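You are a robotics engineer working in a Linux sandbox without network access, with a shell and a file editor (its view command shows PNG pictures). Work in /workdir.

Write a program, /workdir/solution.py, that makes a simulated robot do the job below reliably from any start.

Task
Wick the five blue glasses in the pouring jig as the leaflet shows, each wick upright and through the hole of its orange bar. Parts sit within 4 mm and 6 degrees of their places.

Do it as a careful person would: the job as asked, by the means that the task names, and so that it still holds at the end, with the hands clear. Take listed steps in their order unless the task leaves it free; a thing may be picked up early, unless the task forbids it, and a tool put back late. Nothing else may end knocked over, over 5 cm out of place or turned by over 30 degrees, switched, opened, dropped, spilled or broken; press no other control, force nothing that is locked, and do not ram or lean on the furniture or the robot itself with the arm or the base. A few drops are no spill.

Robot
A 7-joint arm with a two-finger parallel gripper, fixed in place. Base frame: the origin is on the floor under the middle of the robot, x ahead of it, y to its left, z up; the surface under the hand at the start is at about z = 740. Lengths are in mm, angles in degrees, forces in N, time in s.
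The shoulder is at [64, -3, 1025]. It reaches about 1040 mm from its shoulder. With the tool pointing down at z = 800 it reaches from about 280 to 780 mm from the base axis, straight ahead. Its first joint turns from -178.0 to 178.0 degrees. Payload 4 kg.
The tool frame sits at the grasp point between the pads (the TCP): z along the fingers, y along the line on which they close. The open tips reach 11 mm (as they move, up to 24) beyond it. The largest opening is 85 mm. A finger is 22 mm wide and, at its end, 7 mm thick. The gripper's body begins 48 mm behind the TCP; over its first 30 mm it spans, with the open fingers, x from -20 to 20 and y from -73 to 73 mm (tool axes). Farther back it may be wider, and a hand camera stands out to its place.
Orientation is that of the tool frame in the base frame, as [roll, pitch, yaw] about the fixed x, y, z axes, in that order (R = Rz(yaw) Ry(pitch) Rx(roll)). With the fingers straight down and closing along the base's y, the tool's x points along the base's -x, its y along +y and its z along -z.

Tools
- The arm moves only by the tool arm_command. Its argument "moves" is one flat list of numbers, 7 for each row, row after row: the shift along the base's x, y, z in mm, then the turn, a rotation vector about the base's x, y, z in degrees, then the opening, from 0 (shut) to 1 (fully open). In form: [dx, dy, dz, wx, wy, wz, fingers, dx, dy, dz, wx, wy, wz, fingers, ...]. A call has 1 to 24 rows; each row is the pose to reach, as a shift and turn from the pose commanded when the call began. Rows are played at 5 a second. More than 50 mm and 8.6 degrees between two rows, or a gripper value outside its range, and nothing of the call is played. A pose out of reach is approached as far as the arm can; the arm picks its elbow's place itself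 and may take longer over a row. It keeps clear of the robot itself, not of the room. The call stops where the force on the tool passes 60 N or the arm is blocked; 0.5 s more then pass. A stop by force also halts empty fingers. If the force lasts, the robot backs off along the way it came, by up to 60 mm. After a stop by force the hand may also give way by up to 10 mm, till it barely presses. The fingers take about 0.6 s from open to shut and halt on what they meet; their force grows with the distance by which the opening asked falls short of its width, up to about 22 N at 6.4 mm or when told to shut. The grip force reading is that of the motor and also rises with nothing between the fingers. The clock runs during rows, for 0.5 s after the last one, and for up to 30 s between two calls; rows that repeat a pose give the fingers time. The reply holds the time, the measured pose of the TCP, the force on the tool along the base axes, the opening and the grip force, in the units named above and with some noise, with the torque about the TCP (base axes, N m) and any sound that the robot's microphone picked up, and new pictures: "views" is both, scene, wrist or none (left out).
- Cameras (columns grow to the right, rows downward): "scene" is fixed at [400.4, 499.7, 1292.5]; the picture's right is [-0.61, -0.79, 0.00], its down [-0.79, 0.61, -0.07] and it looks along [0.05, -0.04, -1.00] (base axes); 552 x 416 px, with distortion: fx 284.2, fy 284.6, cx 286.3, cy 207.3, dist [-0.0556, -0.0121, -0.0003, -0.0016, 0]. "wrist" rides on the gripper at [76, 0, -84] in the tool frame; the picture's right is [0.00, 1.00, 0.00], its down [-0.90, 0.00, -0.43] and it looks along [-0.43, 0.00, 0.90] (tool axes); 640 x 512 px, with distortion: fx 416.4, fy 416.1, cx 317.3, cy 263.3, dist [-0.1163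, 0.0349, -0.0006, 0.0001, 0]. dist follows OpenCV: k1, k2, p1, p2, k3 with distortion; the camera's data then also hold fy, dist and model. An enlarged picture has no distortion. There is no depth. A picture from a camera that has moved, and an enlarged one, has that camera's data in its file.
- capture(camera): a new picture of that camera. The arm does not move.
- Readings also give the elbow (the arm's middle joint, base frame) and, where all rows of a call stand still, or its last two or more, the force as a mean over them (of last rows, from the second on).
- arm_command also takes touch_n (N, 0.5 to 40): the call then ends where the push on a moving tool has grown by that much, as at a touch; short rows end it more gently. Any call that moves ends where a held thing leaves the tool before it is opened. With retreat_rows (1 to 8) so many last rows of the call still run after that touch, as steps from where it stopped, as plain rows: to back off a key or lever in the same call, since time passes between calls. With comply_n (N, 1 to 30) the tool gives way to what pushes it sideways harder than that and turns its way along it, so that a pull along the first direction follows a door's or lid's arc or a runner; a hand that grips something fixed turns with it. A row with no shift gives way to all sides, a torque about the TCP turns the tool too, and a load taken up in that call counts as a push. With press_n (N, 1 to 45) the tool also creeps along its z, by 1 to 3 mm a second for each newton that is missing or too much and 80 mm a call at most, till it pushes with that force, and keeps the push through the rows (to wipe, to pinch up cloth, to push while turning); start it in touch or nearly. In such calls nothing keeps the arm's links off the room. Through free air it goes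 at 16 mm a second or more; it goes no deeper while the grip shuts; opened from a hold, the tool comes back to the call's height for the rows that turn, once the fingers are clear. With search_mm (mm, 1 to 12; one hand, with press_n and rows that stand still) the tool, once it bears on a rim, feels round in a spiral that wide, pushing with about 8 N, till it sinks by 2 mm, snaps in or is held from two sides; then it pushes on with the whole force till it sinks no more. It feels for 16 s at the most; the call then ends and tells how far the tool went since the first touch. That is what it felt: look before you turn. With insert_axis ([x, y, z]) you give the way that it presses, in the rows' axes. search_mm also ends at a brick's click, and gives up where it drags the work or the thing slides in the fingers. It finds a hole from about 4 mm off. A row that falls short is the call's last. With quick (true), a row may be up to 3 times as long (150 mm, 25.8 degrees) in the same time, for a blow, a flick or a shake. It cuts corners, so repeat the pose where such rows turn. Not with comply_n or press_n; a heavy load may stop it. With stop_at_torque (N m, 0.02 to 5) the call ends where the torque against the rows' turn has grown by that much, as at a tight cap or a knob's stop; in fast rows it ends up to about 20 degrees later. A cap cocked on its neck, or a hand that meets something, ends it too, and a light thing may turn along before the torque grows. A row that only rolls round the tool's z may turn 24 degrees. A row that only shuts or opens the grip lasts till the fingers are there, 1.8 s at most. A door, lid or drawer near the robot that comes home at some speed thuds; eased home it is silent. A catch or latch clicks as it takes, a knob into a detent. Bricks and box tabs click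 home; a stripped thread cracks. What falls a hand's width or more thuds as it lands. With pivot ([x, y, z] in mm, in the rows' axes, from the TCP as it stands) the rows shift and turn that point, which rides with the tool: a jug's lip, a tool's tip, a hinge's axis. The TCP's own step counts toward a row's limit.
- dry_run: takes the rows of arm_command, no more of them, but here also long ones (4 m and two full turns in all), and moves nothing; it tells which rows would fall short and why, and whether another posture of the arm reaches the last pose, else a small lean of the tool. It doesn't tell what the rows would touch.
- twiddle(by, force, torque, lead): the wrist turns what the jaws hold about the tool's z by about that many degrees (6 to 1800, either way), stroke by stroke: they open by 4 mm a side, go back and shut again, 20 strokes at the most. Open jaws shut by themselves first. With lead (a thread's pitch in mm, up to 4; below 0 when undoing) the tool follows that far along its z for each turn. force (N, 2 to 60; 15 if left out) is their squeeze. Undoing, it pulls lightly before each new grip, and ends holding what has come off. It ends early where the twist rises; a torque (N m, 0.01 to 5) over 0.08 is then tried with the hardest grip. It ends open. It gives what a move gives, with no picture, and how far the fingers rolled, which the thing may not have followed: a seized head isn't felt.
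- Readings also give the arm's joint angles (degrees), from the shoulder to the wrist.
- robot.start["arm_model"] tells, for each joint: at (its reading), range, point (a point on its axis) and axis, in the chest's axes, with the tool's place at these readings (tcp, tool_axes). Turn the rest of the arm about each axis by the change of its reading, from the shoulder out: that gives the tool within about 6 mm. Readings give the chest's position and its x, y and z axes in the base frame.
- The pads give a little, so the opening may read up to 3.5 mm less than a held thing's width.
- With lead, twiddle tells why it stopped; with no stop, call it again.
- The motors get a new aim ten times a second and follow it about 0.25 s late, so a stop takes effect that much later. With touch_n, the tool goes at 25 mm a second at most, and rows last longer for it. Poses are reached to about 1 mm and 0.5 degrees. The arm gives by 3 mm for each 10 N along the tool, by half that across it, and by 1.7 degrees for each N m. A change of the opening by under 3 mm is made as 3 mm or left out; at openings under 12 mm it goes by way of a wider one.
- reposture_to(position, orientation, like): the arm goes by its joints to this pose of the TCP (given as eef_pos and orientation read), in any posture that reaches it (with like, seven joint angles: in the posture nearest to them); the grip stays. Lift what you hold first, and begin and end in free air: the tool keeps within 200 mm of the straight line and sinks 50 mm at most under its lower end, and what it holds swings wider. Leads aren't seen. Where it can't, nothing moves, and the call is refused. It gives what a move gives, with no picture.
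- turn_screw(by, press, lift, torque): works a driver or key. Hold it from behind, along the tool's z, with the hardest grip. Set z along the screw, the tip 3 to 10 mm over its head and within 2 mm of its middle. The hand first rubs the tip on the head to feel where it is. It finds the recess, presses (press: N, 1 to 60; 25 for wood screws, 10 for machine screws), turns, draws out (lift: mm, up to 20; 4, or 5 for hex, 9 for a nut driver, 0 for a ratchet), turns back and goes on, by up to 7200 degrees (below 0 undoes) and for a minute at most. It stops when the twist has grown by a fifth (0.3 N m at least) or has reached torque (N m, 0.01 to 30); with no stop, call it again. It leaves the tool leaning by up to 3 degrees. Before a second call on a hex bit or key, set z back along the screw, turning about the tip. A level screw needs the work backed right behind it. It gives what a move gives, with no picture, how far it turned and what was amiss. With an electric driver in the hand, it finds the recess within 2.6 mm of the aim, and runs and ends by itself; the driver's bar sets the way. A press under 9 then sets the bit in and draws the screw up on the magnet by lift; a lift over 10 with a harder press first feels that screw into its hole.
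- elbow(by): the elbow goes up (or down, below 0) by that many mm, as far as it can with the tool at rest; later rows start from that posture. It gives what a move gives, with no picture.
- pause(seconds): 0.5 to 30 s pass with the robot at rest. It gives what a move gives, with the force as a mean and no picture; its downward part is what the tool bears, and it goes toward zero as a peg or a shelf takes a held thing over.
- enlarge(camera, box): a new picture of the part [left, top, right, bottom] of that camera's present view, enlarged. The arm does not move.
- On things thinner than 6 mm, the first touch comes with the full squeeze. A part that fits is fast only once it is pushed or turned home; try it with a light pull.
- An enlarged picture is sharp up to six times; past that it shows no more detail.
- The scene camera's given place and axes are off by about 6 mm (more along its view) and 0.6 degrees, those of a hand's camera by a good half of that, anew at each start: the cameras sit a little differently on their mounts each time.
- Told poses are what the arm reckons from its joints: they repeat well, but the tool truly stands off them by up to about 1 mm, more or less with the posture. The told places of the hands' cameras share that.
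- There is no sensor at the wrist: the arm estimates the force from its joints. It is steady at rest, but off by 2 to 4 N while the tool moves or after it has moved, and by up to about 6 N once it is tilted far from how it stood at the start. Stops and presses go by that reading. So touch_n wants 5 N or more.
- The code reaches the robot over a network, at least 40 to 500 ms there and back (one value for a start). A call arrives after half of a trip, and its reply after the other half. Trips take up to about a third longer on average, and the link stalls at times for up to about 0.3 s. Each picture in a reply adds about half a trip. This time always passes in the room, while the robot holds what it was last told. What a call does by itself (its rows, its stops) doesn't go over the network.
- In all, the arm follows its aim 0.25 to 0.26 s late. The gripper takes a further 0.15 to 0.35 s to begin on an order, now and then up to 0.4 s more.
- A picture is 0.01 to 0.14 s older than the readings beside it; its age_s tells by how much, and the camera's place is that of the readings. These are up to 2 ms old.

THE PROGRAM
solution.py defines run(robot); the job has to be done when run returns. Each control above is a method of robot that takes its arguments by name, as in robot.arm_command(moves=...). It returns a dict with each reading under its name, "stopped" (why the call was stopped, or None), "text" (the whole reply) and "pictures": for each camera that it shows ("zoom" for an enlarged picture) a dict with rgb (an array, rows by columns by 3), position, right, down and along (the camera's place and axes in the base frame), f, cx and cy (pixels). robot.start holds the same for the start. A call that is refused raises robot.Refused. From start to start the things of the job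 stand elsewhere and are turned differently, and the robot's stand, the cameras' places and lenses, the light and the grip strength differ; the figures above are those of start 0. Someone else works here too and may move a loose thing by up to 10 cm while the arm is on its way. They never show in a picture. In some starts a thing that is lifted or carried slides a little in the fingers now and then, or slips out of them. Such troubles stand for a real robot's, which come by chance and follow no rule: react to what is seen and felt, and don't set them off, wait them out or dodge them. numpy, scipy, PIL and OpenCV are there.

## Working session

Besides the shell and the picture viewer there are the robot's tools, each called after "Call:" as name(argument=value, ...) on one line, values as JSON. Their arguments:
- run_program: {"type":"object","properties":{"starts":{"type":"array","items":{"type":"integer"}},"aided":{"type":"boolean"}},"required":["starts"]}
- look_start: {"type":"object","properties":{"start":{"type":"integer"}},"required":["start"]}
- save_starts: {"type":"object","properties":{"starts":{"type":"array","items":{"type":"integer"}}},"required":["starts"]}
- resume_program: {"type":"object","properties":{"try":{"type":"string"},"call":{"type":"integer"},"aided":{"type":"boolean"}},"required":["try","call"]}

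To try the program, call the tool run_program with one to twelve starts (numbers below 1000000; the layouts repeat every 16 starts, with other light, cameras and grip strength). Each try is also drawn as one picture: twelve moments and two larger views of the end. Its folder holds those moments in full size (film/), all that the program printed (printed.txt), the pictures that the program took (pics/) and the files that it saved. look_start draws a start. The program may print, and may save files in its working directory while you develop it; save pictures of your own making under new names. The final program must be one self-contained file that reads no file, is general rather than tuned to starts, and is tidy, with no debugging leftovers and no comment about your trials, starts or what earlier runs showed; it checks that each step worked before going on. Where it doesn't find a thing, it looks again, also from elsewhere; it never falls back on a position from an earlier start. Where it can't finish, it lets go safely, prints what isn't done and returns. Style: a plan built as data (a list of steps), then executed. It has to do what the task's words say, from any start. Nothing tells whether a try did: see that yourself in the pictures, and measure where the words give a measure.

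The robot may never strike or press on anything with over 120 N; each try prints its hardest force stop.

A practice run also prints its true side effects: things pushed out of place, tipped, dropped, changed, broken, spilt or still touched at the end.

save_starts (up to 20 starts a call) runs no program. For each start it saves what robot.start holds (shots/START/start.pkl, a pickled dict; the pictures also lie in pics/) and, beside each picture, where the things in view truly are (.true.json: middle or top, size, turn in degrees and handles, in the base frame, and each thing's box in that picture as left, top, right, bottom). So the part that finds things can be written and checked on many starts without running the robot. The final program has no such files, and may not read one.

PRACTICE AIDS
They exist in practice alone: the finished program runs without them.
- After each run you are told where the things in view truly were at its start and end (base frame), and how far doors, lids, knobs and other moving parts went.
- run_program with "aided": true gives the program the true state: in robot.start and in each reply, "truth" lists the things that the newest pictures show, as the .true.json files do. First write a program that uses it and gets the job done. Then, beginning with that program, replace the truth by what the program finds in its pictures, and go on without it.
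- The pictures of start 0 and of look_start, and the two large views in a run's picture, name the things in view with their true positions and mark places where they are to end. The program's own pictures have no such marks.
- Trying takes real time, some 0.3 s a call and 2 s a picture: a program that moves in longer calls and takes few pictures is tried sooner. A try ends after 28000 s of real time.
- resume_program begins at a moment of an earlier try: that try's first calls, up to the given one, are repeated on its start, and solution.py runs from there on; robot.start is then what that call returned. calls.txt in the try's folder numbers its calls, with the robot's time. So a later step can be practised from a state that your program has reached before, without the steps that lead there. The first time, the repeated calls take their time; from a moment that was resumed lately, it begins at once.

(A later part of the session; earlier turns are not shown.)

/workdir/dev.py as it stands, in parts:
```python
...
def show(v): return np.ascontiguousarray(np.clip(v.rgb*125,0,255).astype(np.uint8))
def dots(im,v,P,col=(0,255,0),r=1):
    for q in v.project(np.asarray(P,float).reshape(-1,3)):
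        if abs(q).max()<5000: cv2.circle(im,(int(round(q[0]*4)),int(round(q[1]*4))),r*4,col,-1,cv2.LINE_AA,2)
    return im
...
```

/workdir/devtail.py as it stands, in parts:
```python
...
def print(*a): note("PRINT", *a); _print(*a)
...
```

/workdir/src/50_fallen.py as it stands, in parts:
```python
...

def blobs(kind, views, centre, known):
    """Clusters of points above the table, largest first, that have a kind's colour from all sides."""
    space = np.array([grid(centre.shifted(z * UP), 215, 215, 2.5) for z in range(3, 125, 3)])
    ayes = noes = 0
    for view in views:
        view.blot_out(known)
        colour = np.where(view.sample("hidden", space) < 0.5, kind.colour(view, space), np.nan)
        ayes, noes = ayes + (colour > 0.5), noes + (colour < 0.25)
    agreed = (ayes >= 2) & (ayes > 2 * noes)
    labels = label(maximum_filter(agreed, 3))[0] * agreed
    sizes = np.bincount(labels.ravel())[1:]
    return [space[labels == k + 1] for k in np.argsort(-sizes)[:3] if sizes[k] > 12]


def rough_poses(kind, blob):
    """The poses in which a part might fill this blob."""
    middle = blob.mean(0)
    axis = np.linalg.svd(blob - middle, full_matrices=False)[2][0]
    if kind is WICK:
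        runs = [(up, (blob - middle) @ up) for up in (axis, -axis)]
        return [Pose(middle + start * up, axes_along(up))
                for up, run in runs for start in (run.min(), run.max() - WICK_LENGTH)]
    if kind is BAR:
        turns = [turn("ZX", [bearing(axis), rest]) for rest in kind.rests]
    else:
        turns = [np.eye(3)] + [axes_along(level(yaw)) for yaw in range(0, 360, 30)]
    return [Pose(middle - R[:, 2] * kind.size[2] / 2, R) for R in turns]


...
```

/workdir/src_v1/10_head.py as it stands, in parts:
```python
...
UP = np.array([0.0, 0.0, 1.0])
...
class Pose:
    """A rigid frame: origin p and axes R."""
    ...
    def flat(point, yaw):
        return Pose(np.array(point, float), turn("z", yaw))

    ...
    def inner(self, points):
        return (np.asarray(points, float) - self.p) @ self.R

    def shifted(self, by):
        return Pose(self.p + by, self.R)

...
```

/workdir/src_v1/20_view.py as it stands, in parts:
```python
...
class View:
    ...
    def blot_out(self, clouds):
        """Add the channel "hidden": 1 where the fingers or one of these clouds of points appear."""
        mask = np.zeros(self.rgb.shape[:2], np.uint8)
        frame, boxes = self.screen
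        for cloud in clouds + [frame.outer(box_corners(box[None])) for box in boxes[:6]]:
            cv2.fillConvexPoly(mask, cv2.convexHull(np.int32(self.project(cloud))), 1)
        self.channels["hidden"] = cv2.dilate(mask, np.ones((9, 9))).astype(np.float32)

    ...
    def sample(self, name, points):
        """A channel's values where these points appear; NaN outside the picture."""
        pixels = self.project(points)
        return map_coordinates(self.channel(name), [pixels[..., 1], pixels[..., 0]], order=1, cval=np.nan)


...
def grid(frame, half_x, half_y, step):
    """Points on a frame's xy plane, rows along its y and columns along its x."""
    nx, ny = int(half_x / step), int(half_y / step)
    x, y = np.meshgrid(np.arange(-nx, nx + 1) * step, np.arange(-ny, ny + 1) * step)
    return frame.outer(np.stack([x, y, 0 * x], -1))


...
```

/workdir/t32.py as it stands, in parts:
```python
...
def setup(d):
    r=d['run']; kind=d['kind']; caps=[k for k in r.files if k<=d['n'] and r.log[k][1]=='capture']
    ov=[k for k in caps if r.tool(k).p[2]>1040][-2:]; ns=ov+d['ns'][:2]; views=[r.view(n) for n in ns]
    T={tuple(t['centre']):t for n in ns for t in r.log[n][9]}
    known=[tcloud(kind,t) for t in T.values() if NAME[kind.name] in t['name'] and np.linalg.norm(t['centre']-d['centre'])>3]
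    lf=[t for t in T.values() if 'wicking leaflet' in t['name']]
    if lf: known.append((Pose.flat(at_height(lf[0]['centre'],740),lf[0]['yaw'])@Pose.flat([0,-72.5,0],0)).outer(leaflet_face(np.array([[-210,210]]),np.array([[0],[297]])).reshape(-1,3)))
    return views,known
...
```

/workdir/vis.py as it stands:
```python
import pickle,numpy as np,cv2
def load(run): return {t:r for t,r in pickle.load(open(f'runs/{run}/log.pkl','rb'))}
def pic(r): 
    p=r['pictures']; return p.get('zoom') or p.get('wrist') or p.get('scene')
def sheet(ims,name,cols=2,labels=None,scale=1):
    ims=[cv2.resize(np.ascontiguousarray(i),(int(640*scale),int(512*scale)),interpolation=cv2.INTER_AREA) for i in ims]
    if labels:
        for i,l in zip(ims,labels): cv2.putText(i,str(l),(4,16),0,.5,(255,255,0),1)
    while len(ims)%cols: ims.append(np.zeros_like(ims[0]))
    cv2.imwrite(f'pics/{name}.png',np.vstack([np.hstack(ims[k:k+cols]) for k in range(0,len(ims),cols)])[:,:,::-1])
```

```bash
cd /workdir && cat src/80_job.py src/90_run.py
```

```text
# ---------------------------------------------------------------- the job

SAFE_Z = TABLE_Z + 322
SURVEY = ((-280, -40), (0, -40), (300, -40), (-380, -120), (380, -120), (-170, -130), (170, -130),
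          (-330, 90), (330, 90))
SHIFT_ALLOWED, TURN_ALLOWED = 2.5, 3.0


class Job:
    """The things that the plan's steps ask of the robot. A step that is already done does nothing."""

    def __init__(self, robot):
        self.arm = Arm(robot)
        self.bench = None
        self.part = self.grasp = None
        self.checked = set()

    # -------- moving

    def travel(self, goal):
        load = self.part and Part(self.part.kind, self.grasp.held)
        way = self.bench.route(self.arm.aim, goal, self.arm.opening, load)
        self.arm.go(*way, step=30.0 if load else 42.0)

    def close_up(self, part, slack):
        view = self.arm.look()
        return self.arm.look_at(view, np.concatenate([part.cloud + slack * way for way in circle(4)[0]]))

    @staticmethod
    def overlook(jig, along, back):
        return camera_aimed(jig.outer([along, back, 0]), 430, jig.yaw + 90, 25)

    # -------- finding the jig

    def find_jig(self):
        """Find the jig and the leaflet, and measure on the jig how the hand's camera is mounted."""
        if self.bench is not None:
            return
        arm = self.arm
        jig, views = self.sweep_for_jig()
        for along in (300, -280):
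            arm.go(self.overlook(jig, along, -40))
            views.append(arm.look())
        jig = self.calibrate(views, jig)
        self.bench = Bench(jig, seek_leaflet(views, jig)[0])
        self.take_stock(views)
        for along, head in ((-130, 180), (130, 0)):
            self.travel(camera_aimed(jig.outer([along, -10, JIG_SIZE[2]]), 235, jig.yaw + head, 0))
            views.append(arm.look())
        self.bench.jig = self.calibrate(views, jig)
        note("mount", arm.mount.error.round(4).tolist(), self.bench.jig)
        self.take_stock(views)

    def sweep_for_jig(self):
        """Look round from high up until the jig shows, and once more from straight in front of it."""
        def glance(pose):
            arm.go(pose)
            arm.mount = Mount()
            view = arm.look()
            return (*seek_jig(view), view)

        arm = self.arm
        arm.go(Pose(at_height(arm.aim.p, max(SAFE_Z, arm.aim.p[2])), arm.aim.R))
        first = bearing(arm.aim.p)
        for head in sorted(np.arange(-90, 91, 22.5), key=lambda head: abs(head - 0.6 * first)):
            jig, score, view = glance(camera_aimed(at_height(630 * level(head), TABLE_Z), 430, head, 25))
            for _ in range(2):
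                if score > 0.45 and ease(self.overlook(jig, 0, -40)) > 0:
                    aimed_at = jig.p
                    jig, score, view = glance(self.overlook(jig, 0, -40))
                    if score > 0.72 and apart(jig.p, aimed_at) < 80:
                        return jig, [view]
        raise Trouble("cannot find the jig")

    @staticmethod
    def calibrate(views, jig):
        jig, share = fit_edges(views, jig_outline, jig, [10, 10, 0.01, 0.01, 0.01, 3], [12, 6, 3, 1.5, 1],
                               mount_spread=[3, 3, 6, 0.35, 0.35, 0.35, 0.006])
        if share < 0.6:
            raise Trouble("the jig's outline does not fit the pictures")
        return Pose.flat(at_height(jig.p, TABLE_Z), jig.yaw)

    # -------- finding the parts

    def take_stock(self, views):
        """List anew the loose parts that these views show."""
        bench = self.bench
        leaflet, score = seek_leaflet(views, bench.jig)
        if score > 0.5:
            bench.leaflet = leaflet
        if bench.rack is None:
            rack, score = max((seek_rack(view) for view in views), key=lambda found: found[1])
            if score > 0.62:
                bench.rack = rack
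        if bench.rack is not None:
            bench.rack, _ = fit_edges(views, rack_outline, bench.rack, STANDING, [5, 2.5, 1.5])
        bench.loose = []
        for kind in KINDS:
            found = [sighting for view in views for sighting in self.sightings(kind, view)]
            for pose, share in sorted(found, key=lambda sighting: -sighting[1]):
                if (share > 0.55 and self.missing(kind) > 0
                        and all(apart(pose.p, other.pose.p) > 0.85 * kind.size[1] for other in bench.parts(kind))):
                    bench.add(Part(kind, pose))

    def sightings(self, kind, view):
        bench = self.bench
        if kind is WICK:
            spots = [] if bench.rack is None else bench.pockets()
            return [locate(kind, view, spot, 4) for spot in spots if view.shows(spot, 12)]
        found = [locate(kind, view, at_height(spot, TABLE_Z), 28) for spot in patches(kind, view)
                 if not behind_leaflet(view, bench.leaflet, spot)]
        return [(pose, share) for pose, share in found
                if np.any(np.abs(bench.jig.inner(pose.p)[:2]) > JIG_SIZE[:2] / 2 + 5) and on_table(view, pose.p)]

    def missing(self, kind):
        return COUNT - len(self.bench.parts(kind)) - (self.part is not None and self.part.kind is kind)

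    def survey(self):
        """Look over the table from more and more places, until all the parts are accounted for."""
        views = []
        self.arm.grip(OPEN, rows=1)
        for along, back in SURVEY:
            self.travel(self.overlook(self.bench.jig, along, back))
            views.append(self.arm.look())
            if len(views) >= 3:
                self.take_stock(views)
                if not any(map(self.missing, KINDS)):
                    return

    def find_parts(self):
        if self.part is None and any(map(self.missing, KINDS)):
            self.survey()

    def sight(self, part, radius):
        """Where a part truly stands, from a close look; None if it is not about where it was."""
        pose, share = locate(part.kind, self.close_up(part, radius + 4), part.pose.p, radius)
        note("sight", part.kind.name, pose, share)
        return nearest_alike(part.kind, pose, part.pose) if share > 0.6 else None

    # -------- handling

    def take(self, parts, place):
        """Close the fingers on the handiest of these parts."""
        arm, bench = self.arm, self.bench
        for _ in range(3):
            part, grasp = bench.best_grasp(parts, place, arm.aim)
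            if part is None:
                raise Trouble("no part for this step is within reach")
            arm.opening = grasp.opening
            self.travel(grasp.tool(part.pose).shifted(HOVER * UP))
            before, pose = part.pose, self.sight(part, 12)
            if pose is None:
                raise Trouble(f"the {part.kind.name} is not where it was seen")
            part.pose = pose
            if apart(pose.p, before.p) < 6 and abs(wrap(pose.yaw - before.yaw)) < 8:
                break
        tool = grasp.tool(part.pose)
        arm.go(tool.shifted(HOVER * UP), settle=0)
        if arm.lower(tool, 5.0) > 2:
            raise Trouble(f"the fingers met something on the way to a {part.kind.name}")
        arm.grip(0 if part.kind is WICK else grasp.width - 10)
        note("grip", part.kind.name, arm.pose, arm.width)
        if not grasp.matches(arm.width):
            arm.grip(grasp.opening)
            raise Trouble(f"the fingers did not close on the {part.kind.name}")
        bench.forget(part)
        self.part, self.grasp = part, grasp

    def fetch(self, parts, place):
        self.take(parts, place)
        self.arm.rise(HOVER)
        self.check_hold()

    def check_hold(self):
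        """Make sure that the part is in the hand, and measure how it sits there."""
        arm, kind = self.arm, self.part.kind
        if not self.grasp.matches(arm.width):
            raise Trouble(f"the {kind.name} is not in the hand")
        view = self.close_up(Part(kind, arm.pose @ self.grasp.held), 14)
        held, share = locate_held(kind, view, arm.pose, self.grasp.held)
        note("held", kind.name, self.grasp.held.inverse() @ held, share, arm.pose @ held, arm.width)
        if share > 0.8 + 0.1 * ramp(held.angle_to(self.grasp.held), 1, 6):
            self.grasp.held = held

    def put(self, place):
        """Carry the held part to a place and set it down there; returns the part."""
        arm, bench, grasp = self.arm, self.bench, self.grasp
        cost, place = bench.best_placing(self.part.kind, grasp, place, bench.cloud())
        if not np.isfinite(cost):
            raise Trouble(f"there is no room to put the {self.part.kind.name} down")
        self.travel(grasp.tool(place).shifted(HOVER * UP))
        self.check_hold()
        arm.go(grasp.tool(place).shifted(HOVER * UP), settle=1)
        if arm.lower(grasp.tool(place).shifted(8 * UP), 5.0) > 2:
            raise Trouble(f"the {self.part.kind.name} met something above its place")
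        return self.set_down(place)

    def set_down(self, place):
        """Lower the held part the last bit until it bears, let go and draw back; returns the part."""
        arm, part, grasp = self.arm, self.part, self.grasp
        high = arm.lower(grasp.tool(place).shifted(-9 * UP), 1.5, near=11.5) - 9
        note("put", part.kind.name, arm.pose @ grasp.held, high)
        if high > 4:
            raise Trouble(f"the {part.kind.name} met something above its place")
        arm.grip(grasp.opening)
        part.pose, self.part, self.grasp = place, None, None
        self.bench.add(part)
        arm.rise(HOVER)
        return part

    def park(self):
        """Stand the held part on the table, so that it can be taken in another way."""
        spot = self.bench.free_spot(self.part.kind, self.grasp, self.arm.aim.p)
        if spot is None:
            raise Trouble(f"there is no room to park the {self.part.kind.name}")
        part = self.put(spot)
        part.pose = Pose(at_height(part.pose.p, TABLE_Z), part.pose.R)

    def make_room(self):
        """Move any bar that the glasses and wicks would later shut in."""
        bench = self.bench
        for part in bench.loose_ones(BAR) if self.part is None and not bench.seated else ():
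            if not bench.within_reach(part) and bench.best_grasp([part], part.pose, self.arm.aim)[0]:
                self.fetch([part], part.pose)
                self.park()

    def seat(self, kind, seat):
        """Bring a part to its place at one of the jig's seats, and see that it sits right."""
        bench, place = self.bench, self.bench.place_of(kind, seat)
        if (kind, seat) not in bench.seated:
            for _ in range(3):
                if self.part is None:
                    self.fetch(bench.loose_ones(kind), place)
                if self.can_place(kind, place):
                    break
                self.park()
            else:
                raise Trouble(f"found no hold by which the {kind.name} goes to its place")
            bench.settle(self.put(place), seat)
        for _ in range(3):
            if (kind, seat) in self.checked or self.inspect(kind, seat):
                self.checked.add((kind, seat))
                return
            self.adjust(kind, seat)
        raise Trouble(f"the {kind.name} does not stay in the middle of its place")

    def can_place(self, kind, place):
        return (self.part.kind is kind and self.grasp.fits_jig
                and np.isfinite(self.bench.best_placing(kind, self.grasp, place, self.bench.cloud())[0]))

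    def inspect(self, kind, seat):
        """Measure a seated part; returns whether it is close enough to its place."""
        bench, place, part = self.bench, self.bench.place_of(kind, seat), self.bench.seated[kind, seat]
        heads = sorted((bench.jig.yaw, bench.jig.yaw + 180), key=lambda head: abs(wrap(head - self.arm.aim.hand_angles()[0])))
        for head in heads:
            self.travel(camera_aimed(bench.place_of(WICK, seat).p, 270, head, 12))
            view = self.close_up(Part(GLASS, bench.place_of(GLASS, seat)), 25)
            pose, share = locate(kind, view, place.p, 10)
            rod = fit_edges([view], rod_outline, bench.place_of(WICK, seat), [2, 2, 0.01, 1.5, 1.5, 0.01], [3, 1.2])
            note("inspect", kind.name, place.inverse() @ pose, share, place.inverse() @ rod[0], rod[1])
            if share > 0.8 and (kind is GLASS or rod[1] > 0.6):
                part.pose = nearest_alike(kind, pose, place)
                turned = abs(wrap(part.pose.yaw - place.yaw)) if kind.symmetry else 0.0
                return apart(pose.p, place.p) < SHIFT_ALLOWED and turned < TURN_ALLOWED
        bench.forget(part)
        raise Trouble(f"the {kind.name} does not sit in its place")

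    def adjust(self, kind, seat):
        """Ease a seated part over to the middle of its place."""
        place, part = self.bench.place_of(kind, seat), self.bench.seated[kind, seat]
        note("ADJUST", kind.name, seat)
        self.take([part], place)
        place = nearest_alike(kind, place, part.pose)
        self.arm.go(self.arm.aim.shifted(4 * UP), self.grasp.tool(place).shifted(4 * UP))
        self.bench.settle(self.set_down(place), seat)

    # -------- mishaps and the end

    def recover(self):
        """Get the hand up into free air after a mishap, and find out how things stand."""
        arm = self.arm
        arm.grip(arm.opening, rows=3)
        if self.part is not None and not self.grasp.matches(arm.width):
            self.part = self.grasp = None
        if arm.aim.p[2] < TABLE_Z + 160:
            arm.rise(HOVER)
        if self.part is not None:
            self.check_hold()
        elif self.bench is not None:
            self.survey()

    def let_go(self):
        """Put down what the hand holds: on a free spot, or failing that right where it is."""
        if self.part is not None:
            try:
                self.park()
            except Trouble:
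                self.arm.lower(Pose(at_height(self.arm.aim.p, TABLE_Z), self.arm.aim.R), 3.0)
                self.arm.grip(self.grasp.opening)
                self.part = self.grasp = None
                self.arm.rise(HOVER)

    def withdraw(self):
        """End with the hand well above the work."""
        if self.bench is not None:
            self.travel(self.overlook(self.bench.jig, 0, -100))


# ---------------------------------------------------------------- the plan

@dataclass(frozen=True)
class Step:
    title: str
    action: Callable
    arguments: tuple = ()
    tries: int = 5


PLAN = [
    Step("find the jig", Job.find_jig, tries=2),
    Step("find the parts", Job.find_parts),
    Step("make room round the jig", Job.make_room),
    *[Step(f"{kind.name} at seat {seat + 1}", Job.seat, (kind, seat))
      for kind in KINDS for seat in reversed(range(COUNT))],
    Step("take the hand away", Job.withdraw),
]


def work_through(job, mishaps):
    """Do the plan's steps in order, from the top again after a mishap; returns the steps left undone."""
    failures, step = Counter(), PLAN[0]
    while True:
        try:
            if failures:
                job.recover()
            for step in PLAN:
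                step.action(job, *step.arguments)
            return []
        except mishaps as mishap:
            print(f"{step.title}: {mishap}")
            failures[step] += 1
            if failures[step] >= step.tries:
                return [later for later in PLAN[PLAN.index(step):] if later.arguments not in job.checked]


def run(robot):
    job, mishaps = Job(robot), (Trouble, robot.Refused)
    undone = work_through(job, mishaps)
    if not undone:
        print("Done.")
        return
    for action in (job.let_go, job.withdraw):
        try:
            action()
        except mishaps as mishap:
            print(f"while giving up: {mishap}")
    print("Not done:", "; ".join(step.title for step in undone))
```

```bash
cd /workdir && cat exp6.py dev.py rep.py drops.py t32.py
```

```text
# ---- experiment: let go of parts in mid-carry and photograph how they land
def _exp(robot):
    job = Job(robot); arm = job.arm
    g = np.random.default_rng(int(abs(robot.start["eef_pos"][0] * 1000)))
    job.find_jig(); job.find_parts(); bench = job.bench
    N = {GLASS: "flower glass", WICK: "long wick", BAR: "centring bar"}
    def drop(kind, place):
        job.fetch(bench.loose_ones(kind), place); grasp = job.grasp
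        cost, place = bench.best_placing(kind, grasp, place, bench.cloud())
        if not np.isfinite(cost): place = bench.free_spot(kind, grasp, arm.aim.p)
        goal = grasp.tool(place).shifted(HOVER * UP)
        poses, start = [], arm.aim
        for q in bench.route(arm.aim, goal, arm.opening, Part(kind, grasp.held)):
            poses += between(start, q, 30, 8.0, gentle=True) + [q]; start = q
        poses += between(goal, grasp.tool(place), 5, 2)[:3]
        k = int(g.integers(0, len(poses) - 3)); poses = poses[:k + 4]
        if k > 12: arm.play(poses[:k - 8]); poses = poses[k - 8:]; kk = 8
        else: kk = k
        rows = []
        for i, q in enumerate(poses):
            rows += [*(q.p - arm.aim.p), *Rotation.from_matrix(q.R @ arm.aim.R.T).as_rotvec(degrees=True), (arm.opening if i < kk else grasp.opening) / OPEN]
        arm.reading = robot.arm_command(moves=[float(v) for v in rows]); arm.aim = poses[-1]; arm.opening = grasp.opening
        at = (poses[kk + 1] @ grasp.held).p; job.part = job.grasp = None
        arm.grip(grasp.opening); arm.rise(HOVER); arm.grip(OPEN, rows=1)
        known = [p.middle for p in bench.parts(kind)]; T = {}
        u = bench.jig.inner(at)[0]
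        for along in (u - 120, u + 120):
            job.travel(job.overlook(bench.jig, np.clip(along, -380, 380), -40)); r = robot.capture(camera="wrist")
            for t in r["truth"]:
                if N[kind] in t["name"] and all(np.linalg.norm(t["centre"] - m) > 8 for m in known): T[tuple(t["centre"])] = t
        for t in T.values():
            note("DROP", kind.name, "row", k, "at", bench.jig.inner(at).round().tolist(), "lands", bench.jig.inner(t["centre"]).round().tolist(), "tilt", t["tilt"], "yaw", t["yaw"])
            for head in (90, 0, 180):
                try: job.travel(camera_aimed(np.array(t["centre"]), 300, bench.jig.yaw + head, 12)); robot.capture(camera="wrist")
                except Trouble as e: note("no view", e)
            bench.seated[kind, 10 + len(bench.seated)] = Part(kind, Pose.flat(np.array(t["centre"]) - kind.size[2] / 2 * UP, t["yaw"] + 90 * (kind is BAR)))
        if not T: note("DROP", kind.name, "row", k, "at", bench.jig.inner(at).round().tolist(), "not seen")
    for kind, good in ((GLASS, 3), (WICK, 2), (BAR, 1)):
        for n, seat in enumerate(reversed(range(COUNT))):
            try:
                if n < good: job.seat(kind, seat)
                else: drop(kind, bench.place_of(kind, seat if kind is GLASS else 2 if kind is WICK else 3))
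            except Trouble as e:
                note("trouble", e); job.let_go(); arm.rise(HOVER)
_run = _exp
import glob,json,pickle,os,cv2,numpy as np
for f in sorted(glob.glob('/workdir/src/*.py')): exec(compile(open(f).read(),f,'exec'))
np.set_printoptions(suppress=True,precision=2,linewidth=200)
def picture(path):
    p=json.load(open(path[:-4]+'.json')); p['rgb']=cv2.imread(path)[:,:,::-1].copy(); return p
def rdir(n): return glob.glob(f'/workdir/runs/{n:03d}_*')[0]
def rpic(n,k): return picture(glob.glob(f'{rdir(n)}/pics/{k:03d}_[wz]*.png')[0])
def show(v): return np.ascontiguousarray(np.clip(v.rgb*125,0,255).astype(np.uint8))
def dots(im,v,P,col=(0,255,0),r=1):
    for q in v.project(np.asarray(P,float).reshape(-1,3)):
        if abs(q).max()<5000: cv2.circle(im,(int(round(q[0]*4)),int(round(q[1]*4))),r*4,col,-1,cv2.LINE_AA,2)
    return im
from vis import sheet
def wview(path,m,width=85):
    p=picture(path); v=View(p,m)
    c=Pose(CAMERA_AT,np.column_stack([[0,1,0],unit(np.array([-.903,0,-.43])),unit(CAMERA_LOOKS)]))
    v.screen=(v.told@c.inverse(),hand_boxes(width)[:7]); return v
def surveyed():
    for s,e,p,R in pickle.load(open('/workdir/cal.pkl','rb')):
        d=f'runs/007_start{s}'; m=Mount(); m.error=np.r_[e,0][:7]; F=sorted(glob.glob(d+'/pics/*_wrist.png'))[1:]; wview(F[1],m)
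        yield s,[wview(f,m) for f in F],Pose(p,R),json.load(open(d+'/truth.json'))
def note(*a): pass
class Run:
    def __init__(s,name):
        s.d=glob.glob(f'/workdir/runs/{name}*')[0]; s.log={r[0]:r for r in map(json.loads,open(s.d+'/truth.log'))}
        F=sorted((int(os.path.basename(f).split('_')[0]),f) for f in glob.glob(s.d+'/pics/*.png'))
        s.files=dict(zip([k for k,r in s.log.items() if r[1] in('capture','enlarge')],[f for k,f in F if k>0]))
        s.mount=Mount(); s.view(min(k for k in s.files if k>0))
        for l in open(s.d+'/notes.txt'):
            if ' mount ' in l: s.mount.error=np.r_[eval(l.split(' mount ')[1].split(']')[0]+']'),0][:7]
    def row(s,n):
        while s.log[n][3] is None: n-=1
        return s.log[n]
    def tool(s,n): r=s.row(n); return Pose(np.array(r[3]),turn('xyz',r[4]))
    def view(s,n): return View({**picture(s.files[n]),'position':s.tool(n).outer(CAMERA_AT)},s.mount,(s.tool(n),hand_boxes(s.row(n)[5])[:7]))
    def truth(s,n,name,near):
        return min([t for t in s.log[n][9] if name in t['name']],key=lambda t:np.linalg.norm(np.array(t['centre'])-near))
def overlay(v,outline,pose,col=(255,255,0),im=None):
    im=show(v) if im is None else im
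    for g in outline(v,pose): 
        P=pose.outer(g[1]); dots(im,v,P[v.unscreened(P)],col)
    return im
"""compact report of a run: odd events only"""
import sys,glob,json,re,numpy as np
def wrap(a,p): return (a+p/2)%p-p/2
for d in sorted(sum([glob.glob(f'/workdir/runs/{a}*') for a in sys.argv[1:]],[]),key=lambda d:(d.split('_')[0],int(d.split('start')[1].split('_')[0]))):
    print('==',d.split('/')[-1])
    try: log={r[0]:r for r in map(json.loads,open(d+'/truth.log'))}
    except Exception: log={}
    for l in open(d+'/notes.txt'):
        w=l.split(); 
        if len(w)<3 or not l.startswith('#'): print('   ',l.rstrip()[:160]); continue
        n=int(w[0][1:]); P=[np.array(list(map(float,re.split('[ |]',m)))) for m in re.findall(r'\[([-\d. |]+)\]',l)]
        rest=re.sub(r'\[[^]]*\]','',l).split()[4:]
        if w[2]=='held':
            sh=float(rest[0]); e=P[0]; odd=sh<0.8 or abs(e[3:5]).max()>2.2 or (w[3]!='wick' and abs(e[5])>2.5) or abs(e[:3]).max()>2.6
            T=[t for t in (log.get(n,[0]*10)[9] or []) if w[3] in t['name']]; tr=''
            if T and len(P)>1:
                from scipy.spatial.transform import Rotation as R
                h={'glass':30,'wick':50,'bar':7.5}[w[3]]; M=R.from_euler('xyz',P[1][3:],degrees=True).as_matrix(); c=P[1][:3]+h*M[:,2]
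                t=min(T,key=lambda t:np.linalg.norm(t['centre']-c)); err=c-t['centre']; tilt=np.degrees(np.arccos(M[2,2]))
                dy=wrap(P[1][5]-t['yaw']-90*(w[3]=='bar'),{'glass':45,'wick':1e-3,'bar':180}[w[3]])
                tr=' err %s tilt %.1f/%s dyaw %.1f'%(err.round(1),tilt,t['tilt'],dy); odd|=sh>0.8 and (abs(err[:2]).max()>2 or abs(tilt-t['tilt'])>2 or abs(dy)>2.2)
            if odd: print('  ',w[0],'held',w[3],e,sh,tr)
        elif w[2]=='sight':
            if float(rest[0])<0.8: print('  ',l.rstrip())
        elif w[2]=='put':
            if abs(float(rest[0]))>2: print('  ',l.rstrip())
        elif w[2]=='inspect':
            e=P[0]
            if float(rest[0])<0.85 or np.hypot(*e[:2])>2.5 or (w[3]!='wick' and abs(wrap(e[5],45))>2.5) or (w[3]!='glass' and float(rest[1])<0.8): print('  ',l.rstrip())
        elif w[2] not in('grip','mount'): print('  ',l.rstrip()[:200])
from dev import *
import re
NAME={'glass':'flower glass','wick':'long wick','bar':'centring bar'}; KK={k.name:k for k in KINDS}
def drops():
    for d in sorted(glob.glob('/workdir/runs/015_*')):
        r=Run(os.path.basename(d)); L=open(d+'/notes.txt').read().splitlines()
        m=[l for l in L if ' mount ' in l][0]; a=list(map(float,re.split('[ |]',re.findall(r'\[([-\d. |]+)\]',m)[-1]))); jig=Pose.flat(a[:3],a[5])
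        for i,l in enumerate(L):
            if ' DROP ' in l and 'lands' in l:
                n=int(l.split()[0][1:]); at,lands=[np.array(eval(x)) for x in re.findall(r'\[[^]]*\]',l)]
                nxt=min([int(q.split()[0][1:]) for q in L[i+1:] if q.startswith('#') and 'no view' not in q]+[10**6])
                ns=[k for k in r.files if n<k<=nxt and r.log[k][1]=='capture'][:3]
                yield dict(run=r,jig=jig,kind=KK[l.split()[3]],n=n,ns=ns,at=jig.outer(at),centre=jig.outer(lands),tilt=float(l.split()[-3]),name=d[-3:]+'#%d'%n,lands=lands)
from drops import *
import sys,time
D=list(drops())
def tcloud(kind,t):
    c=np.array(t['centre']); 
    if t['tilt']<5: return Part(kind,Pose.flat(c-kind.size[2]/2*UP,t['yaw']+90*(kind is BAR))).cloud
    return c+np.array(list(itertools.product((-1,1),repeat=3)))*kind.size.max()*np.array([.45,.45,.1])
def setup(d):
    r=d['run']; kind=d['kind']; caps=[k for k in r.files if k<=d['n'] and r.log[k][1]=='capture']
    ov=[k for k in caps if r.tool(k).p[2]>1040][-2:]; ns=ov+d['ns'][:2]; views=[r.view(n) for n in ns]
    T={tuple(t['centre']):t for n in ns for t in r.log[n][9]}
    known=[tcloud(kind,t) for t in T.values() if NAME[kind.name] in t['name'] and np.linalg.norm(t['centre']-d['centre'])>3]
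    lf=[t for t in T.values() if 'wicking leaflet' in t['name']]
    if lf: known.append((Pose.flat(at_height(lf[0]['centre'],740),lf[0]['yaw'])@Pose.flat([0,-72.5,0],0)).outer(leaflet_face(np.array([[-210,210]]),np.array([[0],[297]])).reshape(-1,3)))
    return views,known
if __name__=='__main__':
  for d in D:
    if d['kind'].name not in sys.argv[1:] or apart(d['at'],d['centre'])>200: continue
    views,known=setup(d); t0=time.time(); kind=d['kind']
    pose,share=locate_fallen(kind,views,d['jig']@Pose.flat([d['jig'].inner(d['at'])[0],15,0],0),known)
    if pose is None: print(d['name'],kind.name,d['lands'],d['tilt'],'NONE'); continue
    e=Part(kind,pose).middle-d['centre']; bad=np.linalg.norm(e)>4 or abs(pose.tilt-d['tilt'])>8
    if bad or share<0.6: print(d['name'],kind.name,d['lands'].tolist(),d['tilt'],'%.0f'%pose.tilt,e.round(1).tolist(),'%.2f'%share,'%.0fs'%(time.time()-t0),'BAD'*int(bad),flush=True)
```

```bash
cd /workdir && cat > t33.py <<'E'
from t32 import *
want=sys.argv[1:]
ims=[]
for d in D:
    if d['name'] not in want: continue
    views,known=setup(d); kind=d['kind']; c=d['jig']@Pose.flat([d['jig'].inner(d['at'])[0],15,0],0)
    B=blobs(kind,views,c,known)
    print(d['name'],d['lands'],d['tilt'],d['centre'],[(len(b),b.mean(0).round()) for b in B])
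    for v in views:
        im=show(v); im[v.channels['hidden']>0.5]//=2
        for b in B: dots(im,v,b[::5],(0,255,0))
        dots(im,v,[d['centre']],(255,0,0),3); ims.append(im)
sheet(ims,4)
E
python t33.py '224#285' '226#309' '227#344' '231#240'; grep -n "def sheet" -A12 vis.py
```

```text
224#285 [79.  2. 67.] 0.0 [548.98 324.05 807.  ] [(7464, array([547., 325., 801.]))]
226#309 [ 68. -14.  67.] 0.0 [529.38 320.88 807.  ] [(11000, array([526., 322., 797.]))]
227#344 [ 137. -103.    7.] 0.0 [621.04 102.99 747.  ] [(6126, array([626.,  98., 782.]))]
231#240 [240. -53.   7.] 0.0 [658.33 206.92 747.  ] [(5947, array([664., 208., 781.]))]
5:def sheet(ims,name,cols=2,labels=None,scale=1):
6-    ims=[cv2.resize(np.ascontiguousarray(i),(int(640*scale),int(512*scale)),interpolation=cv2.INTER_AREA) for i in ims]
7-    if labels:
8-        for i,l in zip(ims,labels): cv2.putText(i,str(l),(4,16),0,.5,(255,255,0),1)
9-    while len(ims)%cols: ims.append(np.zeros_like(ims[0]))
10-    cv2.imwrite(f'pics/{name}.png',np.vstack([np.hstack(ims[k:k+cols]) for k in range(0,len(ims),cols)])[:,:,::-1])
```

```bash
cd /workdir && sed -i 's/sheet(ims,4)/sheet(ims,"a",4,scale=0.7)/' t33.py && python t33.py '224#285' '226#309' '227#344' '231#240'
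```

```text
224#285 [79.  2. 67.] 0.0 [548.98 324.05 807.  ] [(7464, array([547., 325., 801.]))]
226#309 [ 68. -14.  67.] 0.0 [529.38 320.88 807.  ] [(11000, array([526., 322., 797.]))]
227#344 [ 137. -103.    7.] 0.0 [621.04 102.99 747.  ] [(6126, array([626.,  98., 782.]))]
231#240 [240. -53.   7.] 0.0 [658.33 206.92 747.  ] [(5947, array([664., 208., 781.]))]
```

View /workdir/pics/a.png

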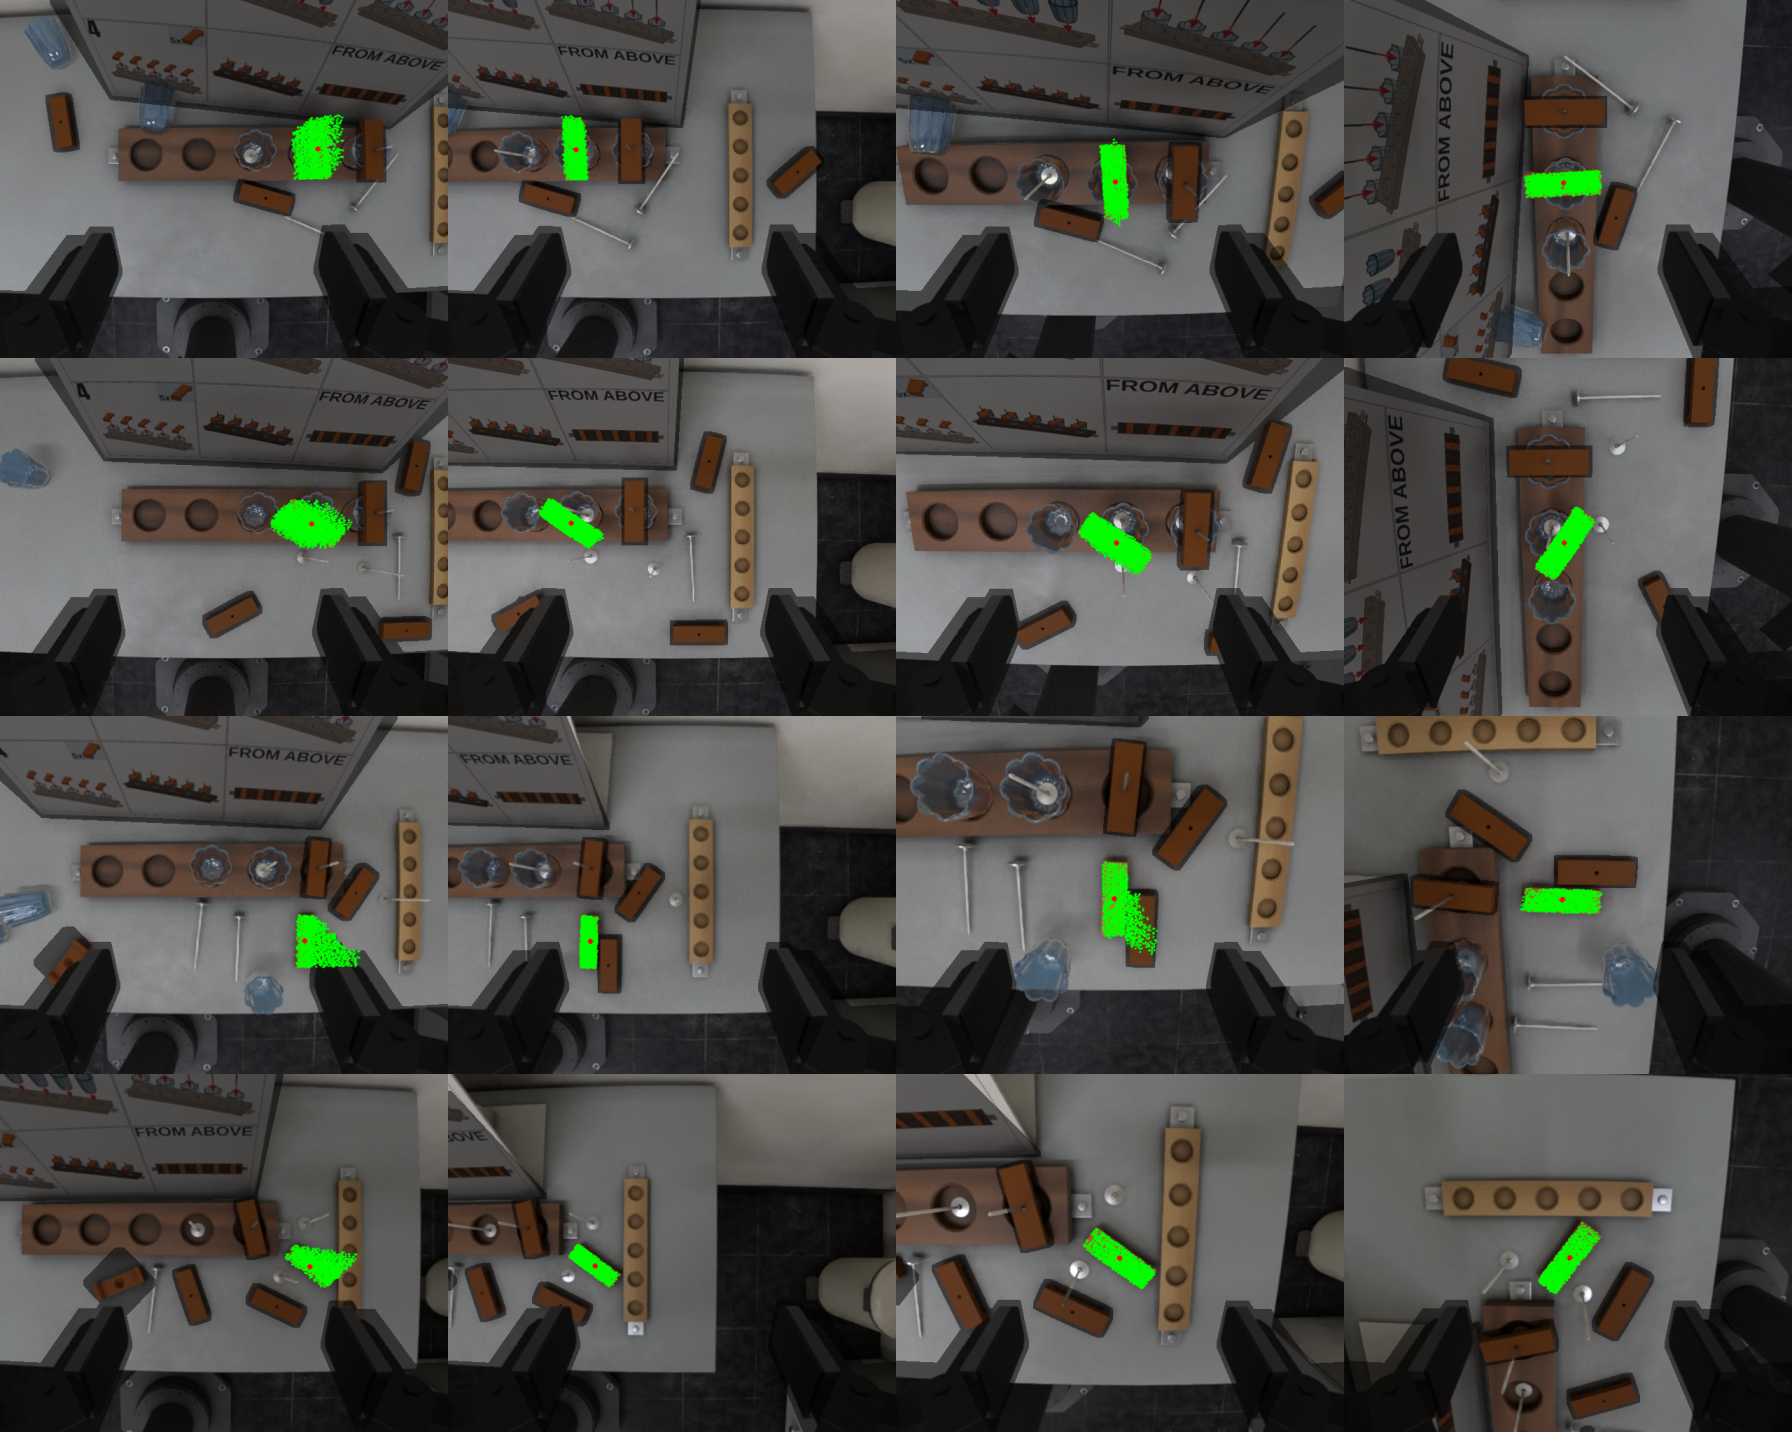

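```bash
cd /workdir && python - <<'E'
p='src/50_fallen.py'; s=open(p).read()
old=s[s.index("def blobs("):s.index("def rough_poses(")]
new='''def blobs(kind, views, centre, known):
    """The largest clusters of points above the table that have a kind's colour in all views, or in most."""
    space = np.array([grid(centre.shifted(z * UP), 215, 215, 2.5) for z in range(3, 125, 3)])
    ayes = noes = 0
    for view in views:
        view.blot_out(known)
        colour = np.where(view.sample("hidden", space) < 0.5, kind.colour(view, space), np.nan)
        ayes, noes = ayes + (colour > 0.5), noes + (colour < 0.25)
    for agreed in ((ayes >= 2) & (noes == 0), (ayes >= 2) & (ayes > 2 * noes)):
        labels = label(maximum_filter(agreed, 3))[0] * agreed
        sizes = np.bincount(labels.ravel())[1:]
        yield from (space[labels == k + 1] for k in np.argsort(-sizes)[:3] if sizes[k] > 12)


'''
open(p,'w').write(s.replace(old,new))
E
(python t32.py bar > o1.txt 2>&1 &) ; python t32.py wick glass > o2.txt 2>&1; sleep 5; cat o1.txt o2.txt
```

```text
225#335 bar [74.0, -1.0, 67.0] 0.0 0 [-11.8, -12.7, -0.1] 0.49 5s BAD
227#344 bar [ 137. -103.    7.] 0.0 NONE
231#216 bar [-41.0, -79.0, 7.0] 180.0 0 [-0.4, -0.2, 0.5] 0.77 3s BAD
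239#343 bar [78.0, -17.0, 78.0] 90.0 90 [-4.7, -21.7, 0.5] 0.41 3s BAD
224#95 glass [-132.0, 58.0, 33.0] 109.0 94 [2.4, 2.5, -1.0] 0.53 6s BAD
224#121 glass [-293.0, 163.0, 21.0] 84.0 84 [0.5, 1.6, 1.7] 0.54 5s 
224#213 wick [181.0, -40.0, 21.0] 77.0 77 [-1.3, -0.2, -0.3] 0.56 8s 
225#185 wick [284.0, -35.0, 60.0] 0.0 95 [-117.2, 39.2, -54.5] 0.35 7s BAD
225#211 wick [248.0, -65.0, 11.0] 89.0 92 [-0.1, 0.1, 3.6] 0.60 8s 
227#94 glass [-334.0, -93.0, 30.0] 0.0 0 [-0.1, -0.0, 5.3] 0.56 9s BAD
229#93 glass [-60.0, 28.0, 41.0] 83.0 84 [2.0, -1.7, 6.0] 0.66 10s BAD
229#119 glass [-312.0, 141.0, 30.0] 0.0 0 [0.8, -0.0, -0.0] 0.56 4s 
229#185 wick [90.0, -131.0, 14.0] 85.0 85 [1.8, -0.6, -0.2] 0.50 9s 
237#123 glass [-208.0, 91.0, 21.0] 84.0 78 [-0.0, 2.3, 1.3] 0.50 9s 
237#212 wick [16.0, -72.0, 5.0] 95.0 95 [-2.9, 0.4, 0.5] 0.58 8s 
239#95 glass [-127.0, 21.0, 41.0] 83.0 83 [-0.3, 0.5, 6.8] 0.55 7s BAD
239#120 glass [-249.0, -24.0, 30.0] 0.0 0 [0.1, 0.8, -0.0] 0.57 8s 
239#240 wick [0.0, -4.0, 64.0] 12.0 136 [-74.5, 112.4, 7.4] 0.38 7s BAD
239#247 wick [1.0, -14.0, 64.0] 11.0 95 [146.3, -117.9, -22.2] 0.27 7s BAD
```

```bash
cd /workdir && grep -h -i "STOP\|SOUND" runs/01[0-4]_*/notes.txt | grep -v "force on" | cut -c1-220 | head -20; cat plansim.py t25.py | head -120
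```

```text
#185 t380 STOP stopped in row 9: the held thing left the tool; the commanded pose is now the measured one
#185 t380 PRINT wick at seat 2: stopped in row 9: the held thing left the tool; the commanded pose is now the measured one
#139 t294 STOP stopped in row 7: the held thing left the tool; the commanded pose is now the measured one
#139 t294 PRINT wick at seat 5: stopped in row 7: the held thing left the tool; the commanded pose is now the measured one
#197 t412 STOP stopped in row 6: the held thing left the tool; the commanded pose is now the measured one
#197 t412 PRINT wick at seat 3: stopped in row 6: the held thing left the tool; the commanded pose is now the measured one
#103 t212 STOP stopped in row 6: the held thing left the tool; the commanded pose is now the measured one
#103 t212 PRINT glass at seat 1: stopped in row 6: the held thing left the tool; the commanded pose is now the measured one
#110 t213 STOP stopped in row 7: the held thing left the tool; the commanded pose is now the measured one
#110 t213 PRINT glass at seat 1: stopped in row 7: the held thing left the tool; the commanded pose is now the measured one
#221 t413 STOP stopped in row 7: the held thing left the tool; the commanded pose is now the measured one
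#221 t413 PRINT wick at seat 1: stopped in row 7: the held thing left the tool; the commanded pose is now the measured one
#148 t304 STOP stopped in row 7: the held thing left the tool; the commanded pose is now the measured one
#148 t304 PRINT wick at seat 4: stopped in row 7: the held thing left the tool; the commanded pose is now the measured one
from lays import *
import sys,time
def true_benches():
    out={}
    for s,T in sorted(layouts().items()):
        W=[t for t in T if 'long wick' in t['name']]; yaw=W[0]['yaw']; c=np.mean([t['centre'] for t in W],0)
        jig=Pose.flat(at_height(c,740)-turn('z',yaw)@[300,-30,0],yaw)
        lf=[t for t in T if 'leaflet' in t['name']]
        leaf=jig.inverse()@(Pose.flat(at_height(lf[0]['centre'],740),lf[0]['yaw'])@Pose.flat([0,-72.5,0],0)) if lf else Pose.flat([0,70,0],0)
        parts=[(k.name,jig.inverse()@Pose.flat(at_height(t['centre'],t['centre'][2]//1*0+(744 if k is WICK else 740)),t['yaw']+90*(k is BAR))) for k,n in((GLASS,'flower glass'),(WICK,'long wick'),(BAR,'centring bar')) for t in T if n in t['name']]
        out[s]=(jig,leaf,parts)
    return out
K={k.name:k for k in(GLASS,WICK,BAR)}
def bench_of(jig,leaf,parts):
    b=Bench(jig,jig@leaf); b.rack=jig@Pose.flat([300,-30,0],90)
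    for n,p in parts: b.add(Part(K[n],jig@p))
    return b
if __name__=='__main__':
    B=true_benches()
    for s,(jig,leaf,parts) in B.items():
        st=pickle.load(open(f'shots/{s}/start.pkl','rb'))
        print(s,jig.p[:2].round(),'hand',jig.inner(st['eef_pos']).round(),'brg %d'%(bearing(jig.p)-bearing(st['eef_pos'])),'leaf',leaf.p[:2].round(),round(leaf.yaw),'bars',' '.join('%d,%d,%d'%(*p.p[:2],wrap(p.yaw,180)) for n,p in parts if n=='bar'))
    jig,leaf,parts=B[6]; b=bench_of(jig,leaf,[(n,p) for n,p in parts if n=='bar' and p.p[0]<-150 and p.p[1]>-70])
    for k in (GLASS,WICK,BAR):
        for q in range(5):
            if (k,q)!=(BAR,0): b.seated[k,q]=Part(k,b.place_of(k,q))
    part=b.loose[0]; cloud=b.cloud(part); rows=[]
    for g in grasps(BAR):
        t=g.tool(part.pose); bx=hand_boxes(g.opening)
        rows.append((min(gap_to_boxes(t.shifted(r*UP).inner(cloud),bx,25) for r in np.linspace(0,70,6)),min(ease(t),ease(t.shifted(70*UP))),g.width,*t.hand_angles()[:2],t.outer(box_corners(bx))[:,2].min()))
    print(np.array(sorted(rows,key=lambda r:-r[0])[:10]))
from plansim import *
B=true_benches()
def sim(b,verbose=False):
    hand=Job.overlook(b.jig,0,-40); ev=[]
    def fetch(parts,place):
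        nonlocal hand
        part,g=b.best_grasp(parts,place,hand)
        if part is None: raise Trouble('unreachable '+str([b.jig.inner(p.pose.p).round().tolist() for p in parts]))
        t=g.tool(part.pose).shifted(HOVER*UP); b.route(hand,t,g.opening); hand=t; b.forget(part); return part,g
    def put(part,g,place):
        nonlocal hand
        c,pl=b.best_placing(part.kind,g,place,b.cloud()); t=g.tool(pl).shifted(HOVER*UP); b.route(hand,t,g.opening,Part(part.kind,g.held)); hand=t; part.pose=pl; b.add(part)
    def park(part,g):
        sp=b.free_spot(part.kind,g,hand.p)
        if sp is None: raise Trouble('no spot')
        put(part,g,sp); part.pose=Pose(at_height(part.pose.p,740),part.pose.R); ev.append('park%s'%b.jig.inner(part.pose.p)[:2].round())
    try:
        for part in b.loose_ones(BAR):
            if not b.within_reach(part) and b.best_grasp([part],part.pose,hand)[0]: ev.append('early%s'%b.jig.inner(part.pose.p)[:2].round()); park(*fetch([part],part.pose))
        for kind in KINDS:
            for seat in reversed(range(5)):
                place=b.place_of(kind,seat)
                for _ in range(3):
                    part,g=fetch(b.loose_ones(kind),place)
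                    if g.fits_jig and np.isfinite(b.best_placing(kind,g,place,b.cloud())[0]): break
                    park(part,g)
                else: raise Trouble('no hold')
                put(part,g,place); b.settle(part,seat)
                head=min((b.jig.yaw,b.jig.yaw+180),key=lambda h:abs(wrap(h-hand.hand_angles()[0])))
                t=camera_aimed(b.place_of(WICK,seat).p,270,head,12); b.route(hand,t,g.opening); hand=t
    except Trouble as e:
        ev.append('FAIL %s'%e); tb=e.__traceback__
        while tb.tb_next: tb=tb.tb_next
        L=tb.tb_frame.f_locals
        if 'goal' in L: ev.append([(b.jig.inner(q.p).round().tolist(),unwound_angles(q).round().tolist(),round(ease(q)),round(L['gap'](q))) for q in (L['start'],L['goal'])]+[L['opening'],L['load'] and L['load'].kind.name])
    return ev
if __name__=='__main__':
    for s in map(int,sys.argv[1:]):
        t0=time.time(); print(s,sim(bench_of(*B[s])),round(time.time()-t0),flush=True)
```

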